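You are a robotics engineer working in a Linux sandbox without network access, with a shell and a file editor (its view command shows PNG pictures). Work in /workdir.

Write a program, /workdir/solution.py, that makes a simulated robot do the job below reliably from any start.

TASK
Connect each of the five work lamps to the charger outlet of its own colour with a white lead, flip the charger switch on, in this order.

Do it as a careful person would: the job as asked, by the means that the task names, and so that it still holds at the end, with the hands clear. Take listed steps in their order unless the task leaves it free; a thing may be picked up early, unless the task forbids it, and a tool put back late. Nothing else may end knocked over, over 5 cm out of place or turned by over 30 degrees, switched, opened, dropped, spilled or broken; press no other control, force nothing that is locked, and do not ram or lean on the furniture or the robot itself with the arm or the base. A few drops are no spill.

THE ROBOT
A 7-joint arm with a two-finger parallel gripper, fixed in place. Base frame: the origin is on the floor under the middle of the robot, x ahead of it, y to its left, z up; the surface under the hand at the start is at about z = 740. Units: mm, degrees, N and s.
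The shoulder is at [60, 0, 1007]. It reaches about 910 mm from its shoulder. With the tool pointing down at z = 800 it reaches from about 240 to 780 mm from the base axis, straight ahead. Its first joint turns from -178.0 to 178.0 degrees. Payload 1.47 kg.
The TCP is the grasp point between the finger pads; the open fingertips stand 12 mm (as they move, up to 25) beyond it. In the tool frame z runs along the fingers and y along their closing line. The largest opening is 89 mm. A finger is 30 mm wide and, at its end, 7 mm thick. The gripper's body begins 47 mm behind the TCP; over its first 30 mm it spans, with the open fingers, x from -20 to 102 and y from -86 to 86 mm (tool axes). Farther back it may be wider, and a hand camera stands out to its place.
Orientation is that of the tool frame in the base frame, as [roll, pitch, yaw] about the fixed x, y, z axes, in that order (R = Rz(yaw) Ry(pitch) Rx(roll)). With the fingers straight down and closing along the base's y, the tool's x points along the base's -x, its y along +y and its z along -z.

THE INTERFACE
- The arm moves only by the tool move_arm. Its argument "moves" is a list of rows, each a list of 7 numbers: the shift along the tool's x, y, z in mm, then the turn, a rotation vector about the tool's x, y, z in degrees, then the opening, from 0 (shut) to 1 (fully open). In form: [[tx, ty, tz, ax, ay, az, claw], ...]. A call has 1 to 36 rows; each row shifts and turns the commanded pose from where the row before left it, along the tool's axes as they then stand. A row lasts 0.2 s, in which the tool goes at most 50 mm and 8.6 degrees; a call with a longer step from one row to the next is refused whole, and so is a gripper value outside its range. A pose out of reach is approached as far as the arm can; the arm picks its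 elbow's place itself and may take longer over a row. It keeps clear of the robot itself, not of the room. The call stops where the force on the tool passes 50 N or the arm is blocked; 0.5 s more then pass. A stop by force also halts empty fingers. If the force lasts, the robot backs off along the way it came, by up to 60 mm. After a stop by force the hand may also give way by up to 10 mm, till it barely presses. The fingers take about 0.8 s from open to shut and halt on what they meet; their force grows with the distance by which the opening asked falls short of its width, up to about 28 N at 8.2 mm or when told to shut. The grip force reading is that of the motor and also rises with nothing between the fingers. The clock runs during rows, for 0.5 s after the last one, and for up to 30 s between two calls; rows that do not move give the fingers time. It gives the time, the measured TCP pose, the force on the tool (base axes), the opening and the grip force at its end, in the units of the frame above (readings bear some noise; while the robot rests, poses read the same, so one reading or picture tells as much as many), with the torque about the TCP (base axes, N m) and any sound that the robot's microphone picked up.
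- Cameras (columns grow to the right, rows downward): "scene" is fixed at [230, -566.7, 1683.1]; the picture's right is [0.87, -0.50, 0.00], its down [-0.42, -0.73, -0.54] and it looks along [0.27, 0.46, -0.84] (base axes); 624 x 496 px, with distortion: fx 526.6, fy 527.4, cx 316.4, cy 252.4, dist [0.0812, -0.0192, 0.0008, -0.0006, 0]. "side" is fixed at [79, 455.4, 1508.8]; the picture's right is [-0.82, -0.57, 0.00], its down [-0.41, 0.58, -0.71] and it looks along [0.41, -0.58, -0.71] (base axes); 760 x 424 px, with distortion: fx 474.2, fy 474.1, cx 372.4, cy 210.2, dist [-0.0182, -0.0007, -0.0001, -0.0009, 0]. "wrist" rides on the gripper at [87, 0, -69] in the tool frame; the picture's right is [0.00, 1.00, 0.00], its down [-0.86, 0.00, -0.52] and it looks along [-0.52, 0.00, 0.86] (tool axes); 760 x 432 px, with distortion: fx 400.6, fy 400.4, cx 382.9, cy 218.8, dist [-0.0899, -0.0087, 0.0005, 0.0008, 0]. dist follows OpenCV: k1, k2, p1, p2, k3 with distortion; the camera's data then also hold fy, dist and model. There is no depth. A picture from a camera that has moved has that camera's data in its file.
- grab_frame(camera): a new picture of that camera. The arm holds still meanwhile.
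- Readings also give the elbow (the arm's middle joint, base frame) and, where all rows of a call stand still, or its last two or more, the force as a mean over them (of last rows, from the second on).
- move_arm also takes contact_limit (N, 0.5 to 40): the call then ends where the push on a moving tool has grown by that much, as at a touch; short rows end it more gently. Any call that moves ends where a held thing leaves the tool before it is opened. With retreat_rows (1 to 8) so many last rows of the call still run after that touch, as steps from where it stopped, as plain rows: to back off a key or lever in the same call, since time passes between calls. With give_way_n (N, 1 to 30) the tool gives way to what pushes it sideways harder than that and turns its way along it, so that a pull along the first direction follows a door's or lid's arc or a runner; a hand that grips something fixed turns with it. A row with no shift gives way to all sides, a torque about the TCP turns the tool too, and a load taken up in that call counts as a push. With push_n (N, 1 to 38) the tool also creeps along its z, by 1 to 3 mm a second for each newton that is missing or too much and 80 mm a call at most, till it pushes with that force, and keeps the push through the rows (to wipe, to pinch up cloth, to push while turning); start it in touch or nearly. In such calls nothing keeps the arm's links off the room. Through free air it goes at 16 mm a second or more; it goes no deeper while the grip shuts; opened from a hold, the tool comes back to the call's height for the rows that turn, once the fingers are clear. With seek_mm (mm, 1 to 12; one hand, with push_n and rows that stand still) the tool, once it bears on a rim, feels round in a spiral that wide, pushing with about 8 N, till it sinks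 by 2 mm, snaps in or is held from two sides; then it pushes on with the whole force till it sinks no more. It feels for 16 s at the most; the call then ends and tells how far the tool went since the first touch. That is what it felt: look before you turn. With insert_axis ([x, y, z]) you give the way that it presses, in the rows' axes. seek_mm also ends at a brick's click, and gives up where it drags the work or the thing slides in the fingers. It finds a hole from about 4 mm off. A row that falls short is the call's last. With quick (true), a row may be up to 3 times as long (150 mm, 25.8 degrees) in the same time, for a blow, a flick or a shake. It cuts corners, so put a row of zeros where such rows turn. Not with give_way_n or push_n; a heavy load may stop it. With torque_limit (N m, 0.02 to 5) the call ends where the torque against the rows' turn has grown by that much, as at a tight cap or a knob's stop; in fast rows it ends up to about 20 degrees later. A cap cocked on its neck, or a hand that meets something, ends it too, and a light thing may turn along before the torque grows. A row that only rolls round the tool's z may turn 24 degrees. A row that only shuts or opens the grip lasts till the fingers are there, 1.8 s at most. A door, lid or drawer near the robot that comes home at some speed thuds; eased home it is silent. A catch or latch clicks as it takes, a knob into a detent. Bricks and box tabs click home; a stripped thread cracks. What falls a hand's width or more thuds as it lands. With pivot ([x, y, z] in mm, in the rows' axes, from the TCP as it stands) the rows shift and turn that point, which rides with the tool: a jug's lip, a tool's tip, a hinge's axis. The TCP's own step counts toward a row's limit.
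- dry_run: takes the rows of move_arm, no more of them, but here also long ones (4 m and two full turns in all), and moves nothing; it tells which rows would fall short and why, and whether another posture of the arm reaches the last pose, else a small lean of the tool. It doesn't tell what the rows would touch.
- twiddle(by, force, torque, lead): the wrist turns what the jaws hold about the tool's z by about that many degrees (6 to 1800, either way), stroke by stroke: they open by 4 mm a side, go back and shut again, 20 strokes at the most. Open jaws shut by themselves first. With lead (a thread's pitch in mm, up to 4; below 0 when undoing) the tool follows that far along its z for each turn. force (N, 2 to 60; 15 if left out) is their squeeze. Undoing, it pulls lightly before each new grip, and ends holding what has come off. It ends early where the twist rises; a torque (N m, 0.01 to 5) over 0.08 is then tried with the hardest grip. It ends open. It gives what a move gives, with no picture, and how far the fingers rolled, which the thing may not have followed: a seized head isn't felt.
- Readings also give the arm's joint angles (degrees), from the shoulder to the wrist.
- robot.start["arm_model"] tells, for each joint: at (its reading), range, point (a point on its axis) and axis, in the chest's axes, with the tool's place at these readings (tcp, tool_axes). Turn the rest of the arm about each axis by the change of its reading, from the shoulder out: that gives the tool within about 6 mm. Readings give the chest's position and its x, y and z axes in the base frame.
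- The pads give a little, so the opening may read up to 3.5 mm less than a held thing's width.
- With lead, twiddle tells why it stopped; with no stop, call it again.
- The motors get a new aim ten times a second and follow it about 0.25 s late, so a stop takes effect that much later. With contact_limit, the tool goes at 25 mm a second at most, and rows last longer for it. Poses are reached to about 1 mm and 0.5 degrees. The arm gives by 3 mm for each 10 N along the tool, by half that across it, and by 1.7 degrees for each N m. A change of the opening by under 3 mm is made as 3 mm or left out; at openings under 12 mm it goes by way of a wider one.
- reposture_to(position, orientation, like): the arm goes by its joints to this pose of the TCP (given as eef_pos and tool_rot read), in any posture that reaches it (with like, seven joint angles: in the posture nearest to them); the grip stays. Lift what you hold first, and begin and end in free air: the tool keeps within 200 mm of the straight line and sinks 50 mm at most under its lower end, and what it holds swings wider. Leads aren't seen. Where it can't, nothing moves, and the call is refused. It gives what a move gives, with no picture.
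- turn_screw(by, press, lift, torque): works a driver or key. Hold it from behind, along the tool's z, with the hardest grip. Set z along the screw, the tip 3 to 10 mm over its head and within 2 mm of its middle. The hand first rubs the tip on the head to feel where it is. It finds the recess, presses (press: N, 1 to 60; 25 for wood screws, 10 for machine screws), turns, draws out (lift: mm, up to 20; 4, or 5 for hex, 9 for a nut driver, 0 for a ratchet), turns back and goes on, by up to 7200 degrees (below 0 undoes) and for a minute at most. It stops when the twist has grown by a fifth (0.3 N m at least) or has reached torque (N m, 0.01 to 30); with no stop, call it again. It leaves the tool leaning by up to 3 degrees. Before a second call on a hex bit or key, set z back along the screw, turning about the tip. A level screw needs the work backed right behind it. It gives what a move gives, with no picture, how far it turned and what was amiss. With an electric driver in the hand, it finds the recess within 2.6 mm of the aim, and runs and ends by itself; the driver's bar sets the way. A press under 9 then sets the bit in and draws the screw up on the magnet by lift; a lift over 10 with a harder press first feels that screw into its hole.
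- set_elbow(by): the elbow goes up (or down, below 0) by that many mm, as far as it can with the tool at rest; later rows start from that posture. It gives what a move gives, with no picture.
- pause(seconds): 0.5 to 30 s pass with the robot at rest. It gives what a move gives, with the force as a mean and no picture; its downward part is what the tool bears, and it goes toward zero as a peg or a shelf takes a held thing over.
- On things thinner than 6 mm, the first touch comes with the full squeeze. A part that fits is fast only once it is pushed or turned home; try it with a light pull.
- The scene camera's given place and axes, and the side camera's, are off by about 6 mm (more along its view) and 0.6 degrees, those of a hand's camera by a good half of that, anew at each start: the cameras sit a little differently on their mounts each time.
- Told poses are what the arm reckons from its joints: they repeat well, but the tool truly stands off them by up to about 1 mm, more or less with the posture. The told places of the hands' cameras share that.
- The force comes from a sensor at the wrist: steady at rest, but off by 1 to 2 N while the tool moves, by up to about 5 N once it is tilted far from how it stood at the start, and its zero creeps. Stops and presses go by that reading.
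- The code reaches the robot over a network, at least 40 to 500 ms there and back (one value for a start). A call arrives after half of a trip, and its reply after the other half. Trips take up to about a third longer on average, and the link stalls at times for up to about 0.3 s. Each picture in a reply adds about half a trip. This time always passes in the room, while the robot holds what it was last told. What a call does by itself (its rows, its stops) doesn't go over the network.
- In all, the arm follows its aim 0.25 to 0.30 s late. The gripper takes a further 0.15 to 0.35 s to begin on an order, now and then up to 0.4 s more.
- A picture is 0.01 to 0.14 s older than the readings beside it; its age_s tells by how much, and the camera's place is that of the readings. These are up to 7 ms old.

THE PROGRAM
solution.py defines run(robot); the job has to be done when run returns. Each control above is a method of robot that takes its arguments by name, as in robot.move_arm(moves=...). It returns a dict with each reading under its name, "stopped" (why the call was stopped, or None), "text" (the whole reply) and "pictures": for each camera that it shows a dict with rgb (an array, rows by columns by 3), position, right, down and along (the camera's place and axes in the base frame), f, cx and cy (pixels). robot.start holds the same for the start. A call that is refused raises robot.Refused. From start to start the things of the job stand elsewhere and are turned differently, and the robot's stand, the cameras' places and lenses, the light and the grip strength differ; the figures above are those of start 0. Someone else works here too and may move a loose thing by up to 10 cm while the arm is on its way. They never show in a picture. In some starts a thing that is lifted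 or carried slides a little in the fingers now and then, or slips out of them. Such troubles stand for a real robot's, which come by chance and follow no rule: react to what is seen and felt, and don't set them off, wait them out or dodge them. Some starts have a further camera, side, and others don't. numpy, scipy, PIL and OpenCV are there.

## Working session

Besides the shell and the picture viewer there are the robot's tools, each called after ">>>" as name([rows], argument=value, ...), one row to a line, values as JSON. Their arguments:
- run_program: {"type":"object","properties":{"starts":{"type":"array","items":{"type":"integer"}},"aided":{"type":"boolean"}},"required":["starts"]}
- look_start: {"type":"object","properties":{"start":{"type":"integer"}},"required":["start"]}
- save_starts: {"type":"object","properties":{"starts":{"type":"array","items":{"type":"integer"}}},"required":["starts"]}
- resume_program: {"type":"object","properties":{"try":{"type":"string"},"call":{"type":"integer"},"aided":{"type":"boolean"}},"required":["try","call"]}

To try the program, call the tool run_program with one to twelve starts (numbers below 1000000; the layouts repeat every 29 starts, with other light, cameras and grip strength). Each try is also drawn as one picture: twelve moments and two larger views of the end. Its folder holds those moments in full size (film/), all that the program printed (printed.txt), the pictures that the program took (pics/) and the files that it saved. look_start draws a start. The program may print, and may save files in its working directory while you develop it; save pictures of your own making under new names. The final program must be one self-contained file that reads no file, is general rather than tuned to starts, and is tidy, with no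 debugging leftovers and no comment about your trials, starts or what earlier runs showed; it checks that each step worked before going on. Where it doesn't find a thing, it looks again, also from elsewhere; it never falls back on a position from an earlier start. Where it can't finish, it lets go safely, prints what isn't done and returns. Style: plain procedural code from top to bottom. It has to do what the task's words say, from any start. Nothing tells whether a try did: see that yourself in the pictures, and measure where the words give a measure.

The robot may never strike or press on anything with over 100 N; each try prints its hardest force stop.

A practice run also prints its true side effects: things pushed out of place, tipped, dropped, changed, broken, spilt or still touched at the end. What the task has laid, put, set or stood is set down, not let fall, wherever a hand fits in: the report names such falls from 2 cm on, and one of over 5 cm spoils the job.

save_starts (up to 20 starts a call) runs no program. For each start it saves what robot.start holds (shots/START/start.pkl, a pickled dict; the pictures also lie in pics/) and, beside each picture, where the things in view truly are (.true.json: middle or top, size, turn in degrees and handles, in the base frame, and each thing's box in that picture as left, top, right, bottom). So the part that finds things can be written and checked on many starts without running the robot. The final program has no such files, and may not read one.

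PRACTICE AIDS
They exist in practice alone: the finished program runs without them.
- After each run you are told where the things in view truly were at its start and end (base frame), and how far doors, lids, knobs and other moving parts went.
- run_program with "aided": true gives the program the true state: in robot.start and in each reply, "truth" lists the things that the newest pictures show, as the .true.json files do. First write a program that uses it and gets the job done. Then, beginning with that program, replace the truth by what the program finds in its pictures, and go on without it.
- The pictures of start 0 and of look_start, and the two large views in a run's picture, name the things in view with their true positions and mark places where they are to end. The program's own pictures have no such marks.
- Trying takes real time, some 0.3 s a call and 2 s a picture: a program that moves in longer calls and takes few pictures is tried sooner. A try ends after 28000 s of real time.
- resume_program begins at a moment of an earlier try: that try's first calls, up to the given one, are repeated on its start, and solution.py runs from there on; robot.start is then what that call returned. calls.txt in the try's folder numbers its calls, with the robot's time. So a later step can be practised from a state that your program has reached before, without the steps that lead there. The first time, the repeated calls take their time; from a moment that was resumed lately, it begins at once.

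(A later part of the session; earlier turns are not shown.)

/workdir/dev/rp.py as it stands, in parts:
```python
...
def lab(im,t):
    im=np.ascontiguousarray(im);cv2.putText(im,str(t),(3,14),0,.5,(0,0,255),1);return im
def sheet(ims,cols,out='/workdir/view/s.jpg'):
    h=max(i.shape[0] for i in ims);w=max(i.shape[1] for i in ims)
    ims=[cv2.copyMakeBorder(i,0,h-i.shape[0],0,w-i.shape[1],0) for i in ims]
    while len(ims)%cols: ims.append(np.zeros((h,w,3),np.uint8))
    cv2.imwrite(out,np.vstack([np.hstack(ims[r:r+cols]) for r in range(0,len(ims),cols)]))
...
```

>>> run_program(starts=[592209,243022,705167,340986,755919,656395,799946,703377,619889,503977,27857,798855])

```text
start 592209: the program ran to its end; ended at 757 s after 375 calls; force stops 0; side effects: none; picture: runs/027_start592209/film.png
truly, at the start (base frame, mm): charging lead middle [438.0, 249.0, 742.0]; charging plug middle [464.0, 123.0, 746.0], turned -84.0 degrees; charging plug middle [505.0, 139.0, 746.0], turned -56.0 degrees; charging lead middle [640.0, 249.0, 742.0]; charging plug middle [589.0, 141.0, 746.0], turned 12.0 degrees; charging plug middle [627.0, 118.0, 746.0], turned 74.0 degrees; charging lead middle [543.0, -87.0, 742.0]; charging plug middle [580.0, 36.0, 746.0], turned -108.0 degrees; charging plug middle [619.0, 16.0, 746.0], turned -127.0 degrees; charging lead middle [555.0, -328.0, 742.0]; charging plug middle [573.0, -232.0, 746.0], turned -163.0 degrees; charging plug middle [615.0, -217.0, 746.0], turned 57.0 degrees; charging lead middle [567.0, -473.0, 742.0]; charging plug middle [561.0, -344.0, 746.0], turned -172.0 degrees; charging plug middle [605.0, -350.0, 746.0], turned -107.0 degrees; charger switch middle [739.0, -176.0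, 818.0], slid to 0.0 (shut 0.0, open 14.0)
truly, at the end (base frame, mm): charging lead middle [565.0, 80.0, 760.0]; charging plug middle [662.0, -71.0, 776.0], turned -17.0 degrees; charging plug middle [662.0, 231.0, 776.0], turned 121.0 degrees; charging lead middle [543.0, 50.0, 755.0]; charging plug middle [662.0, -27.0, 776.0], turned 149.0 degrees; charging plug middle [659.0, 150.0, 776.0], turned -142.0 degrees; charging lead middle [551.0, -43.0, 754.0]; charging plug middle [663.0, 70.0, 776.0], turned -37.0 degrees; charging plug middle [662.0, -159.0, 776.0], turned -9.0 degrees; charging lead middle [560.0, -217.0, 757.0]; charging plug middle [662.0, -300.0, 776.0], turned 46.0 degrees; charging plug middle [662.0, -115.0, 777.0], turned -175.0 degrees; charging lead middle [544.0, -297.0, 756.0]; charging plug middle [662.0, -203.0, 776.0], turned -179.0 degrees; charging plug middle [663.0, -380.0, 776.0], turned 136.0 degrees; charger switch middle [739.0, -190.0, 818.0], slid to 14.0 (shut 0.0, open 14.0)
truly, parts that move: charger switch slides from 0 (shut) to 14 (open) mm: 0 at the start, 0 to 14 on the way, 14 at the end
Done: all five lamps are connected and the charger is on.
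40:rL 64:lay_do 64:rO! 93:rO 122:pL 146:lay_do 146:pO! 175:pO 204:bO 233:bL 262:yL 291:yO 320:oL 352:oO 375:switch real 2985s r-157/72 o-201/-378 y-69/232 b-25/152 p-113/-297

start 243022: the program ran to its end; ended at 778 s after 382 calls; force stops 0; side effects: none; picture: runs/027_start243022/film.png
truly, at the start (base frame, mm): charging lead middle [424.0, 131.0, 742.0]; charging plug middle [424.0, 2.0, 746.0], turned -95.0 degrees; charging plug middle [467.0, 9.0, 746.0], turned -67.0 degrees; charging lead middle [632.0, 193.0, 742.0]; charging plug middle [585.0, 75.0, 746.0], turned -89.0 degrees; charging plug middle [627.0, 64.0, 746.0], turned 57.0 degrees; charging lead middle [517.0, -246.0, 742.0]; charging plug middle [434.0, -148.0, 746.0], turned -51.0 degrees; charging plug middle [472.0, -126.0, 746.0], turned -69.0 degrees; charging lead middle [434.0, -387.0, 742.0]; charging plug middle [430.0, -258.0, 746.0], turned -89.0 degrees; charging plug middle [473.0, -264.0, 746.0], turned -108.0 degrees; charging lead middle [585.0, -452.0, 742.0]; charging plug middle [584.0, -323.0, 746.0], turned -91.0 degrees; charging plug middle [627.0, -330.0, 746.0], turned -109.0 degrees; charger switch middle [739.0, -176.0, 818.0], slid to 0.0 (shut 0.0, open 14.0)
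truly, at the end (base frame, mm): charging lead middle [544.0, 63.0, 757.0]; charging plug middle [662.0, -27.0, 776.0], turned -151.0 degrees; charging plug middle [662.0, 150.0, 776.0], turned 169.0 degrees; charging lead middle [597.0, 94.0, 762.0]; charging plug middle [662.0, -71.0, 776.0], turned -7.0 degrees; charging plug middle [660.0, 229.0, 776.0], turned 111.0 degrees; charging lead middle [550.0, -46.0, 757.0]; charging plug middle [663.0, 70.0, 776.0], turned -180.0 degrees; charging plug middle [662.0, -159.0, 776.0], turned 59.0 degrees; charging lead middle [544.0, -290.0, 757.0]; charging plug middle [662.0, -203.0, 776.0], turned 46.0 degrees; charging plug middle [663.0, -380.0, 776.0], turned 167.0 degrees; charging lead middle [544.0, -207.0, 756.0]; charging plug middle [662.0, -115.0, 776.0], turned 4.0 degrees; charging plug middle [662.0, -301.0, 776.0], turned -36.0 degrees; charger switch middle [739.0, -190.0, 818.0], slid to 14.0 (shut 0.0, open 14.0)
truly, parts that move: charger switch slides from 0 (shut) to 14 (open) mm: 0 at the start, 0 to 14 on the way, 14 at the end
Done: all five lamps are connected and the charger is on.
40:yL 69:yO 98:bL 127:bO 156:rO 185:rL 221:pL 245:draw_o 245:pO! 274:pO 298:draw_o 298:oL! 327:oO 356:oL 382:switch real 3363s r-161/69 o-205/-381 y-73/228 b-29/149 p-117/-300

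start 705167: the program ran to its end; ended at 825 s after 350 calls; force stops 0; side effects: none; picture: runs/027_start705167/film.png
truly, at the start (base frame, mm): charging lead middle [469.0, 167.0, 742.0]; charging plug middle [422.0, 47.0, 746.0], turned -117.0 degrees; charging plug middle [465.0, 38.0, 746.0], turned -89.0 degrees; charging lead middle [643.0, 178.0, 742.0]; charging plug middle [604.0, 63.0, 746.0], turned -41.0 degrees; charging plug middle [644.0, 46.0, 746.0], turned 79.0 degrees; charging lead middle [443.0, -199.0, 742.0]; charging plug middle [478.0, -75.0, 746.0], turned -107.0 degrees; charging plug middle [518.0, -94.0, 746.0], turned -125.0 degrees; charging lead middle [554.0, -310.0, 742.0]; charging plug middle [563.0, -196.0, 746.0], turned -168.0 degrees; charging plug middle [607.0, -189.0, 746.0], turned 92.0 degrees; charging lead middle [670.0, -428.0, 742.0]; charging plug middle [579.0, -337.0, 746.0], turned 132.0 degrees; charging plug middle [615.0, -312.0, 746.0], turned -75.0 degrees; charger switch middle [739.0, -126.0, 818.0], slid to 0.0 (shut 0.0, open 14.0)
truly, at the end (base frame, mm): charging lead middle [544.0, 114.0, 756.0]; charging plug middle [662.0, 23.0, 776.0], turned -116.0 degrees; charging plug middle [662.0, 200.0, 776.0], turned 170.0 degrees; charging lead middle [565.0, 123.0, 756.0]; charging plug middle [662.0, -21.0, 776.0], turned -170.0 degrees; charging plug middle [660.0, 280.0, 776.0], turned -139.0 degrees; charging lead middle [550.0, 5.0, 757.0]; charging plug middle [662.0, 120.0, 776.0], turned 21.0 degrees; charging plug middle [662.0, -109.0, 776.0], turned -11.0 degrees; charging lead middle [545.0, -143.0, 756.0]; charging plug middle [662.0, -65.0, 776.0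], turned -30.0 degrees; charging plug middle [660.0, -249.0, 776.0], turned 85.0 degrees; charging lead middle [544.0, -248.0, 756.0]; charging plug middle [662.0, -153.0, 776.0], turned -13.0 degrees; charging plug middle [662.0, -331.0, 776.0], turned 106.0 degrees; charger switch middle [739.0, -140.0, 818.0], slid to 14.0 (shut 0.0, open 14.0)
truly, parts that move: charger switch slides from 0 (shut) to 14 (open) mm: 0 at the start, 0 to 14 on the way, 14 at the end
Done: all five lamps are connected and the charger is on.
37:draw_o 37:yL! 66:yL 95:yO 124:bL 153:bO 182:rO 211:rL 240:pL 269:pO 298:oL 327:oO 350:switch real 3190s r-108/121 o-152/-329 y-20/281 b24/201 p-64/-249

start 340986: the program ran to its end; ended at 897 s after 420 calls; force stops 0; side effects: none; picture: runs/027_start340986/film.png
truly, at the start (base frame, mm): charging lead middle [488.0, 291.0, 743.0]; charging plug middle [433.0, 170.0, 746.0], turned 158.0 degrees; charging plug middle [473.0, 168.0, 746.0], turned -142.0 degrees; charging lead middle [523.0, 287.0, 743.0]; charging plug middle [550.0, 161.0, 746.0], turned -3.0 degrees; charging plug middle [592.0, 177.0, 746.0], turned 24.0 degrees; charging lead middle [446.0, -107.0, 742.0]; charging plug middle [469.0, 20.0, 746.0], turned -101.0 degrees; charging plug middle [510.0, 5.0, 746.0], turned -120.0 degrees; charging lead middle [579.0, -245.0, 742.0]; charging plug middle [579.0, -142.0, 746.0], turned -172.0 degrees; charging plug middle [619.0, -124.0, 746.0], turned 156.0 degrees; charging lead middle [680.0, -368.0, 742.0]; charging plug middle [599.0, -267.0, 746.0], turned 120.0 degrees; charging plug middle [638.0, -246.0, 746.0], turned -70.0 degrees; charger switch middle [739.0, -76.0,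 818.0], slid to 0.0 (shut 0.0, open 14.0)
truly, at the end (base frame, mm): charging lead middle [544.0, 164.0, 757.0]; charging plug middle [662.0, 73.0, 776.0], turned 17.0 degrees; charging plug middle [662.0, 251.0, 776.0], turned 90.0 degrees; charging lead middle [565.0, 180.0, 757.0]; charging plug middle [662.0, 29.0, 776.0], turned -16.0 degrees; charging plug middle [662.0, 330.0, 776.0], turned 58.0 degrees; charging lead middle [550.0, 55.0, 758.0]; charging plug middle [663.0, 170.0, 776.0], turned -31.0 degrees; charging plug middle [662.0, -59.0, 776.0], turned -161.0 degrees; charging lead middle [550.0, -215.0, 761.0]; charging plug middle [663.0, -280.0, 776.0], turned -64.0 degrees; charging plug middle [662.0, -103.0, 776.0], turned -49.0 degrees; charging lead middle [544.0, -109.0, 756.0]; charging plug middle [662.0, -15.0, 776.0], turned 92.0 degrees; charging plug middle [660.0, -199.0, 776.0], turned 21.0 degrees; charger switch middle [739.0, -90.0, 818.0], slid to 14.0 (shut 0.0, open 14.0)
truly, parts that move: charger switch slides from 0 (shut) to 14 (open) mm: 0 at the start, 0 to 14 on the way, 14 at the end
Done: all five lamps are connected and the charger is on.
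40:yL 69:yO 98:bL 127:bO 151:lay_do 151:rL! 180:rL 209:rO 233:draw_o 233:pL! 257:draw_o 257:pO! 281:lay_do 281:pL! 310:pL 339:pO 368:oL 397:oO 420:switch real 3617s r-58/171 o-102/-279 y30/330 b74/251 p-14/-199

start 755919: the program ran to its end; ended at 939 s after 415 calls; force stops 0; side effects: none; picture: runs/027_start755919/film.png
truly, at the start (base frame, mm): charging lead middle [428.0, 249.0, 742.0]; charging plug middle [434.0, 121.0, 746.0], turned -92.0 degrees; charging plug middle [477.0, 130.0, 746.0], turned -64.0 degrees; charging lead middle [633.0, 314.0, 742.0]; charging plug middle [604.0, 189.0, 746.0], turned -108.0 degrees; charging plug middle [647.0, 186.0, 746.0], turned -81.0 degrees; charging lead middle [572.0, -112.0, 742.0]; charging plug middle [545.0, -11.0, 746.0], turned -168.0 degrees; charging plug middle [579.0, 17.0, 746.0], turned 92.0 degrees; charging lead middle [384.0, -308.0, 742.0]; charging plug middle [423.0, -185.0, 746.0], turned -109.0 degrees; charging plug middle [462.0, -206.0, 746.0], turned -127.0 degrees; charging lead middle [625.0, -315.0, 742.0]; charging plug middle [587.0, -200.0, 746.0], turned 137.0 degrees; charging plug middle [628.0, -184.0, 746.0], turned 102.0 degrees; charger switch middle [739.0, -126.0, 818.0], slid to 0.0 (shut 0.0, open 14.0)
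truly, at the end (base frame, mm): charging lead middle [543.0, 116.0, 759.0]; charging plug middle [662.0, 23.0, 776.0], turned -126.0 degrees; charging plug middle [662.0, 200.0, 776.0], turned 12.0 degrees; charging lead middle [600.0, 130.0, 766.0]; charging plug middle [662.0, 281.0, 776.0], turned -50.0 degrees; charging plug middle [662.0, -21.0, 776.0], turned -47.0 degrees; charging lead middle [553.0, 17.0, 752.0]; charging plug middle [662.0, 120.0, 776.0], turned -149.0 degrees; charging plug middle [662.0, -109.0, 775.0], turned -8.0 degrees; charging lead middle [544.0, -159.0, 756.0]; charging plug middle [662.0, -65.0, 776.0], turned 142.0 degrees; charging plug middle [661.0, -250.0, 775.0], turned 8.0 degrees; charging lead middle [544.0, -232.0, 757.0]; charging plug middle [662.0, -153.0, 776.0], turned 169.0 degrees; charging plug middle [663.0, -330.0, 776.0], turned 109.0 degrees; charger switch middle [739.0, -140.0, 818.0], slid to 14.0 (shut 0.0, open 14.0)
truly, parts that move: charger switch slides from 0 (shut) to 14 (open) mm: 0 at the start, 0 to 14 on the way, 14 at the end
Done: all five lamps are connected and the charger is on.
47:rO 76:rL 103:draw_o 103:pL! 132:pL 161:pO 187:draw_o 187:yL! 211:draw_o 211:oL! 247:yL 276:yO 305:bL 334:bO 363:oL 392:oO 415:switch real 3814s r-110/119 o-154/-330 y-22/278 b22/199 p-66/-250

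start 656395: the program ran to its end; ended at 728 s after 333 calls; force stops 0; side effects: none; picture: runs/027_start656395/film.png
truly, at the start (base frame, mm): charging lead middle [404.0, 123.0, 742.0]; charging plug middle [368.0, 0.0, 746.0], turned -112.0 degrees; charging plug middle [412.0, -5.0, 746.0], turned -84.0 degrees; charging lead middle [552.0, 191.0, 742.0]; charging plug middle [527.0, 65.0, 746.0], turned -107.0 degrees; charging plug middle [571.0, 63.0, 746.0], turned -79.0 degrees; charging lead middle [504.0, -155.0, 742.0]; charging plug middle [446.0, -37.0, 746.0], turned 103.0 degrees; charging plug middle [489.0, -33.0, 746.0], turned -143.0 degrees; charging lead middle [401.0, -346.0, 742.0]; charging plug middle [437.0, -222.0, 746.0], turned -108.0 degrees; charging plug middle [477.0, -242.0, 746.0], turned -126.0 degrees; charging lead middle [587.0, -503.0, 742.0]; charging plug middle [570.0, -375.0, 746.0], turned -84.0 degrees; charging plug middle [614.0, -377.0, 746.0], turned -103.0 degrees; charger switch middle [739.0, -176.0, 818.0], slid to 0.0 (shut 0.0, open 14.0)
truly, at the end (base frame, mm): charging lead middle [550.0, -44.0, 758.0]; charging plug middle [662.0, -159.0, 776.0], turned -44.0 degrees; charging plug middle [662.0, 70.0, 776.0], turned 102.0 degrees; charging lead middle [568.0, 82.0, 757.0]; charging plug middle [662.0, -71.0, 776.0], turned 24.0 degrees; charging plug middle [662.0, 230.0, 776.0], turned 43.0 degrees; charging lead middle [544.0, 50.0, 756.0]; charging plug middle [662.0, 150.0, 776.0], turned -149.0 degrees; charging plug middle [661.0, -27.0, 776.0], turned 15.0 degrees; charging lead middle [544.0, -210.0, 755.0]; charging plug middle [662.0, -115.0, 776.0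], turned 161.0 degrees; charging plug middle [662.0, -300.0, 776.0], turned -28.0 degrees; charging lead middle [542.0, -290.0, 757.0]; charging plug middle [662.0, -203.0, 776.0], turned -69.0 degrees; charging plug middle [660.0, -379.0, 776.0], turned 63.0 degrees; charger switch middle [739.0, -190.0, 818.0], slid to 14.0 (shut 0.0, open 14.0)
truly, parts that move: charger switch slides from 0 (shut) to 14 (open) mm: 0 at the start, 0 to 14 on the way, 14 at the end
Done: all five lamps are connected and the charger is on.
40:yL 69:yO 98:bO 128:bL 164:pL 193:pO 222:oO 251:oL 280:rL 310:rO 333:switch real 3064s r-160/70 o-204/-381 y-72/229 b-28/150 p-116/-300

start 799946: the program ran to its end; ended at 768 s after 324 calls; force stops 0; side effects: none; picture: runs/027_start799946/film.png
truly, at the start (base frame, mm): charging lead middle [487.0, 148.0, 742.0]; charging plug middle [418.0, 40.0, 746.0], turned -128.0 degrees; charging plug middle [459.0, 23.0, 746.0], turned -100.0 degrees; charging lead middle [568.0, 249.0, 742.0]; charging plug middle [568.0, 121.0, 746.0], turned -95.0 degrees; charging plug middle [611.0, 128.0, 746.0], turned -67.0 degrees; charging lead middle [572.0, -173.0, 742.0]; charging plug middle [527.0, -52.0, 746.0], turned -71.0 degrees; charging plug middle [570.0, -44.0, 746.0], turned -89.0 degrees; charging lead middle [347.0, -307.0, 742.0]; charging plug middle [377.0, -182.0, 746.0], turned -105.0 degrees; charging plug middle [418.0, -200.0, 746.0], turned -123.0 degrees; charging lead middle [557.0, -507.0, 742.0]; charging plug middle [590.0, -383.0, 746.0], turned -106.0 degrees; charging plug middle [630.0, -401.0, 746.0], turned -125.0 degrees; charger switch middle [739.0, -176.0, 818.0], slid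 to 0.0 (shut 0.0, open 14.0)
truly, at the end (base frame, mm): charging lead middle [543.0, 63.0, 757.0]; charging plug middle [662.0, -27.0, 776.0], turned 163.0 degrees; charging plug middle [662.0, 150.0, 776.0], turned 165.0 degrees; charging lead middle [566.0, 79.0, 758.0]; charging plug middle [662.0, -71.0, 776.0], turned 83.0 degrees; charging plug middle [662.0, 231.0, 776.0], turned 119.0 degrees; charging lead middle [551.0, -44.0, 755.0]; charging plug middle [662.0, 70.0, 776.0], turned 131.0 degrees; charging plug middle [662.0, -159.0, 776.0], turned 14.0 degrees; charging lead middle [544.0, -210.0, 757.0]; charging plug middle [662.0, -115.0, 776.0], turned -23.0 degrees; charging plug middle [663.0, -300.0, 776.0], turned -53.0 degrees; charging lead middle [543.0, -291.0, 755.0]; charging plug middle [662.0, -203.0, 776.0], turned -2.0 degrees; charging plug middle [662.0, -380.0, 776.0], turned -20.0 degrees; charger switch middle [739.0, -190.0, 818.0], slid to 14.0 (shut 0.0, open 14.0)
truly, parts that move: charger switch slides from 0 (shut) to 14 (open) mm: 0 at the start, 0 to 14 on the way, 14 at the end
Done: all five lamps are connected and the charger is on.
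40:rO 69:rL 98:oO 127:oL 156:yL 185:yO 214:bL 243:bO 272:pL 301:pO 324:switch real 2938s r-159/71 o-203/-379 y-71/230 b-27/151 p-115/-299

start 703377: the program ran to its end; ended at 926 s after 430 calls; force stops 0; side effects: none; picture: runs/027_start703377/film.png
truly, at the start (base frame, mm): charging lead middle [420.0, 299.0, 742.0]; charging plug middle [476.0, 183.0, 746.0], turned -69.0 degrees; charging plug middle [511.0, 209.0, 746.0], turned -41.0 degrees; charging lead middle [624.0, 331.0, 742.0]; charging plug middle [627.0, 216.0, 746.0], turned 16.0 degrees; charging plug middle [670.0, 207.0, 746.0], turned 173.0 degrees; charging lead middle [584.0, -106.0, 742.0]; charging plug middle [519.0, -4.0, 746.0], turned -130.0 degrees; charging plug middle [554.0, 22.0, 746.0], turned 109.0 degrees; charging lead middle [437.0, -377.0, 742.0]; charging plug middle [410.0, -251.0, 746.0], turned -79.0 degrees; charging plug middle [454.0, -250.0, 746.0], turned -98.0 degrees; charging lead middle [602.0, -395.0, 742.0]; charging plug middle [593.0, -267.0, 746.0], turned -87.0 degrees; charging plug middle [637.0, -271.0, 746.0], turned -106.0 degrees; charger switch middle [739.0, -126.0, 818.0], slid to 0.0 (shut 0.0, open 14.0)
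truly, at the end (base frame, mm): charging lead middle [543.0, 114.0, 756.0]; charging plug middle [662.0, 23.0, 776.0], turned 173.0 degrees; charging plug middle [662.0, 200.0, 776.0], turned -160.0 degrees; charging lead middle [554.0, 24.0, 758.0]; charging plug middle [662.0, 120.0, 776.0], turned 9.0 degrees; charging plug middle [662.0, -109.0, 776.0], turned -90.0 degrees; charging lead middle [564.0, 130.0, 756.0]; charging plug middle [662.0, 280.0, 776.0], turned -27.0 degrees; charging plug middle [662.0, -21.0, 776.0], turned 10.0 degrees; charging lead middle [543.0, -244.0, 757.0]; charging plug middle [662.0, -153.0, 776.0], turned -47.0 degrees; charging plug middle [662.0, -330.0, 776.0], turned 23.0 degrees; charging lead middle [544.0, -157.0, 757.0]; charging plug middle [662.0, -65.0, 776.0], turned -31.0 degrees; charging plug middle [662.0, -250.0, 776.0], turned 5.0 degrees; charger switch middle [739.0, -140.0, 818.0], slid to 14.0 (shut 0.0, open 14.0)
truly, parts that move: charger switch slides from 0 (shut) to 14 (open) mm: 0 at the start, 0 to 14 on the way, 14 at the end
Done: all five lamps are connected and the charger is on.
35:lay_do 61:return 96:yO 120:lay_do 120:yL! 149:yL 178:rL 207:rO 233:draw_o 233:bL! 262:pO 291:pL 320:oL 349:oO 378:bL 407:bO 430:switch real 3744s r-108/121 o-152/-328 y-20/281 b24/201 p-64/-249

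start 619889: the program ran to its end; ended at 655 s after 329 calls; force stops 0; side effects: none; picture: runs/027_start619889/film.png
truly, at the start (base frame, mm): charging lead middle [448.0, 190.0, 743.0]; charging plug middle [405.0, 72.0, 746.0], turned -155.0 degrees; charging plug middle [446.0, 58.0, 746.0], turned 153.0 degrees; charging lead middle [511.0, 206.0, 743.0]; charging plug middle [557.0, 86.0, 746.0], turned -118.0 degrees; charging plug middle [595.0, 108.0, 746.0], turned 18.0 degrees; charging lead middle [479.0, -171.0, 742.0]; charging plug middle [470.0, -42.0, 746.0], turned -87.0 degrees; charging plug middle [514.0, -47.0, 746.0], turned -106.0 degrees; charging lead middle [337.0, -305.0, 742.0]; charging plug middle [374.0, -182.0, 746.0], turned -108.0 degrees; charging plug middle [413.0, -202.0, 746.0], turned -126.0 degrees; charging lead middle [547.0, -421.0, 742.0]; charging plug middle [585.0, -298.0, 746.0], turned -109.0 degrees; charging plug middle [624.0, -318.0, 746.0], turned -127.0 degrees; charger switch middle [739.0, -176.0, 818.0], slid to 0.0 (shut 0.0, open 14.0)
truly, at the end (base frame, mm): charging lead middle [544.0, 70.0, 753.0]; charging plug middle [662.0, -27.0, 776.0], turned -28.0 degrees; charging plug middle [660.0, 149.0, 776.0], turned 3.0 degrees; charging lead middle [565.0, 81.0, 757.0]; charging plug middle [662.0, -71.0, 776.0], turned -74.0 degrees; charging plug middle [662.0, 230.0, 776.0], turned 144.0 degrees; charging lead middle [550.0, -45.0, 757.0]; charging plug middle [662.0, 70.0, 776.0], turned -100.0 degrees; charging plug middle [662.0, -159.0, 776.0], turned 103.0 degrees; charging lead middle [543.0, -209.0, 758.0]; charging plug middle [662.0, -115.0, 776.0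], turned 140.0 degrees; charging plug middle [660.0, -300.0, 776.0], turned 101.0 degrees; charging lead middle [543.0, -294.0, 756.0]; charging plug middle [662.0, -203.0, 776.0], turned 141.0 degrees; charging plug middle [662.0, -380.0, 776.0], turned 89.0 degrees; charger switch middle [739.0, -190.0, 818.0], slid to 14.0 (shut 0.0, open 14.0)
truly, parts that move: charger switch slides from 0 (shut) to 14 (open) mm: 0 at the start, 0 to 14 on the way, 14 at the end
Done: all five lamps are connected and the charger is on.
40:yL 69:yO 98:bL 127:bO 156:rO 186:rL 215:oL 247:oO 276:pL 306:pO 329:switch real 2772s r-159/71 o-203/-378 y-71/230 b-27/150 p-115/-299

start 503977: the program ran to its end; ended at 683 s after 365 calls; force stops 0; side effects: none; picture: runs/027_start503977/film.png
truly, at the start (base frame, mm): charging lead middle [515.0, 119.0, 742.0]; charging plug middle [447.0, 9.0, 746.0], turned -127.0 degrees; charging plug middle [488.0, -7.0, 746.0], turned -99.0 degrees; charging lead middle [661.0, 245.0, 742.0]; charging plug middle [613.0, 133.0, 746.0], turned -44.0 degrees; charging plug middle [653.0, 114.0, 746.0], turned 74.0 degrees; charging lead middle [576.0, -244.0, 742.0]; charging plug middle [581.0, -115.0, 746.0], turned -93.0 degrees; charging plug middle [624.0, -124.0, 746.0], turned -112.0 degrees; charging lead middle [491.0, -386.0, 742.0]; charging plug middle [469.0, -259.0, 746.0], turned -81.0 degrees; charging plug middle [513.0, -259.0, 746.0], turned -100.0 degrees; charging lead middle [603.0, -365.0, 742.0]; charging plug middle [618.0, -237.0, 746.0], turned -98.0 degrees; charging plug middle [660.0, -250.0, 746.0], turned -117.0 degrees; charger switch middle [789.0, -176.0, 818.0], slid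 to 0.0 (shut 0.0, open 14.0)
truly, at the end (base frame, mm): charging lead middle [592.0, 62.0, 756.0]; charging plug middle [712.0, -27.0, 776.0], turned -135.0 degrees; charging plug middle [709.0, 150.0, 776.0], turned 151.0 degrees; charging lead middle [616.0, 76.0, 757.0]; charging plug middle [712.0, -71.0, 776.0], turned -146.0 degrees; charging plug middle [711.0, 231.0, 776.0], turned -161.0 degrees; charging lead middle [600.0, -46.0, 757.0]; charging plug middle [712.0, 70.0, 776.0], turned -120.0 degrees; charging plug middle [712.0, -159.0, 776.0], turned 2.0 degrees; charging lead middle [592.0, -291.0, 757.0]; charging plug middle [712.0, -203.0, 776.0], turned -167.0 degrees; charging plug middle [710.0, -379.0, 776.0], turned -90.0 degrees; charging lead middle [594.0, -208.0, 756.0]; charging plug middle [712.0, -115.0, 776.0], turned -3.0 degrees; charging plug middle [712.0, -300.0, 776.0], turned -20.0 degrees; charger switch middle [789.0, -190.0, 818.0], slid to 14.0 (shut 0.0, open 14.0)
truly, parts that move: charger switch slides from 0 (shut) to 14 (open) mm: 0 at the start, 0 to 14 on the way, 14 at the end
Done: all five lamps are connected and the charger is on.
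47:yL 76:yO 106:bL 136:bO 165:rO 194:rL 223:pL 255:pO 281:draw_o 281:oL! 310:oO 342:oL 365:switch real 2824s r-158/72 o-202/-378 y-70/232 b-26/152 p-114/-298

start 27857: the program ran to its end; ended at 693 s after 330 calls; force stops 0; side effects: none; picture: runs/027_start27857/film.png
truly, at the start (base frame, mm): charging lead middle [422.0, 45.0, 742.0]; charging plug middle [397.0, -81.0, 746.0], turned -106.0 degrees; charging plug middle [441.0, -82.0, 746.0], turned -78.0 degrees; charging lead middle [601.0, 130.0, 742.0]; charging plug middle [578.0, 3.0, 746.0], turned -105.0 degrees; charging plug middle [622.0, 3.0, 746.0], turned -77.0 degrees; charging lead middle [576.0, -182.0, 742.0]; charging plug middle [489.0, -87.0, 746.0], turned -49.0 degrees; charging plug middle [527.0, -63.0, 746.0], turned -68.0 degrees; charging lead middle [489.0, -348.0, 742.0]; charging plug middle [395.0, -260.0, 746.0], turned -44.0 degrees; charging plug middle [430.0, -234.0, 746.0], turned -63.0 degrees; charging lead middle [643.0, -457.0, 742.0]; charging plug middle [603.0, -335.0, 746.0], turned -73.0 degrees; charging plug middle [647.0, -328.0, 746.0], turned -92.0 degrees; charger switch middle [739.0, -226.0, 818.0], slid to 0.0 (shut 0.0, open 14.0)
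truly, at the end (base frame, mm): charging lead middle [543.0, 13.0, 757.0]; charging plug middle [662.0, -77.0, 776.0], turned 155.0 degrees; charging plug middle [662.0, 100.0, 776.0], turned 88.0 degrees; charging lead middle [569.0, 29.0, 758.0]; charging plug middle [662.0, -121.0, 776.0], turned 131.0 degrees; charging plug middle [662.0, 180.0, 776.0], turned 54.0 degrees; charging lead middle [553.0, -93.0, 757.0]; charging plug middle [662.0, 20.0, 776.0], turned 170.0 degrees; charging plug middle [662.0, -209.0, 776.0], turned -34.0 degrees; charging lead middle [546.0, -355.0, 754.0]; charging plug middle [662.0, -253.0, 776.0], turned 35.0 degrees; charging plug middle [662.0, -430.0, 776.0], turned -89.0 degrees; charging lead middle [544.0, -257.0, 757.0]; charging plug middle [662.0, -165.0, 776.0], turned 69.0 degrees; charging plug middle [662.0, -349.0, 776.0], turned 0.0 degrees; charger switch middle [739.0, -240.0, 818.0], slid to 14.0 (shut 0.0, open 14.0)
truly, parts that move: charger switch slides from 0 (shut) to 14 (open) mm: 0 at the start, 0 to 14 on the way, 14 at the end
Done: all five lamps are connected and the charger is on.
40:yL 69:yO 98:rO 127:rL 157:oL 189:oO 219:bL 249:bO 278:pO 307:pL 330:switch real 3007s r-209/20 o-253/-429 y-121/179 b-77/100 p-165/-349

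start 798855: the program ran to its end; ended at 1421 s after 714 calls; force stops 0; side effects: none; picture: runs/027_start798855/film.png
truly, at the start (base frame, mm): charging lead middle [407.0, 259.0, 742.0]; charging plug middle [445.0, 136.0, 746.0], turned -78.0 degrees; charging plug middle [484.0, 156.0, 746.0], turned -50.0 degrees; charging lead middle [661.0, 198.0, 742.0]; charging plug middle [636.0, 72.0, 746.0], turned -106.0 degrees; charging plug middle [680.0, 71.0, 746.0], turned -79.0 degrees; charging lead middle [598.0, -13.0, 742.0]; charging plug middle [550.0, 107.0, 746.0], turned -69.0 degrees; charging plug middle [593.0, 116.0, 746.0], turned -88.0 degrees; charging lead middle [528.0, -247.0, 742.0]; charging plug middle [441.0, -151.0, 746.0], turned -49.0 degrees; charging plug middle [478.0, -128.0, 746.0], turned -67.0 degrees; charging lead middle [605.0, -373.0, 742.0]; charging plug middle [632.0, -247.0, 746.0], turned -103.0 degrees; charging plug middle [673.0, -264.0, 746.0], turned -122.0 degrees; charger switch middle [789.0, -76.0, 818.0], slid to 0.0 (shut 0.0, open 14.0)
truly, at the end (base frame, mm): charging lead middle [597.0, 186.0, 758.0]; charging plug middle [712.0, 73.0, 776.0], turned 178.0 degrees; charging plug middle [710.0, 250.0, 776.0], turned -172.0 degrees; charging lead middle [530.0, 194.0, 762.0]; charging plug middle [486.0, 106.0, 746.0], turned -122.0 degrees; charging plug middle [627.0, 301.0, 750.0], turned 94.0 degrees; charging lead middle [621.0, 57.0, 763.0]; charging plug middle [711.0, -59.0, 776.0], turned 146.0 degrees; charging plug middle [713.0, 170.0, 776.0], turned -35.0 degrees; charging lead middle [594.0, -110.0, 755.0]; charging plug middle [712.0, -15.0, 776.0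], turned 9.0 degrees; charging plug middle [712.0, -201.0, 776.0], turned 16.0 degrees; charging lead middle [593.0, -196.0, 756.0]; charging plug middle [712.0, -103.0, 776.0], turned -22.0 degrees; charging plug middle [712.0, -280.0, 776.0], turned 86.0 degrees; charger switch middle [789.0, -76.0, 818.0], slid to 0.0 (shut 0.0, open 14.0)
truly, parts that move: charger switch slides from 0 (shut) to 14 (open) mm: 0 at the start, 0 to 0 on the way, 0 at the end
Not done: these lamps aren't connected, so the charger stays off: yellow
40:pL 69:pO 98:bL 127:bO 153:draw_o 153:rL! 182:oL 212:oO 252:lay_do 296:draw_o 296:yL! 336:lay_do 336:rO! 381:rL 421:lay_do 463:lay_do 496:rO 536:lay_do 592:draw_o 622:draw_o 662:lay_do 686:lay_do 714:lay_do real 6118s r-61/168 o-105/-282 y27/327 b71/248 p-17/-202
```

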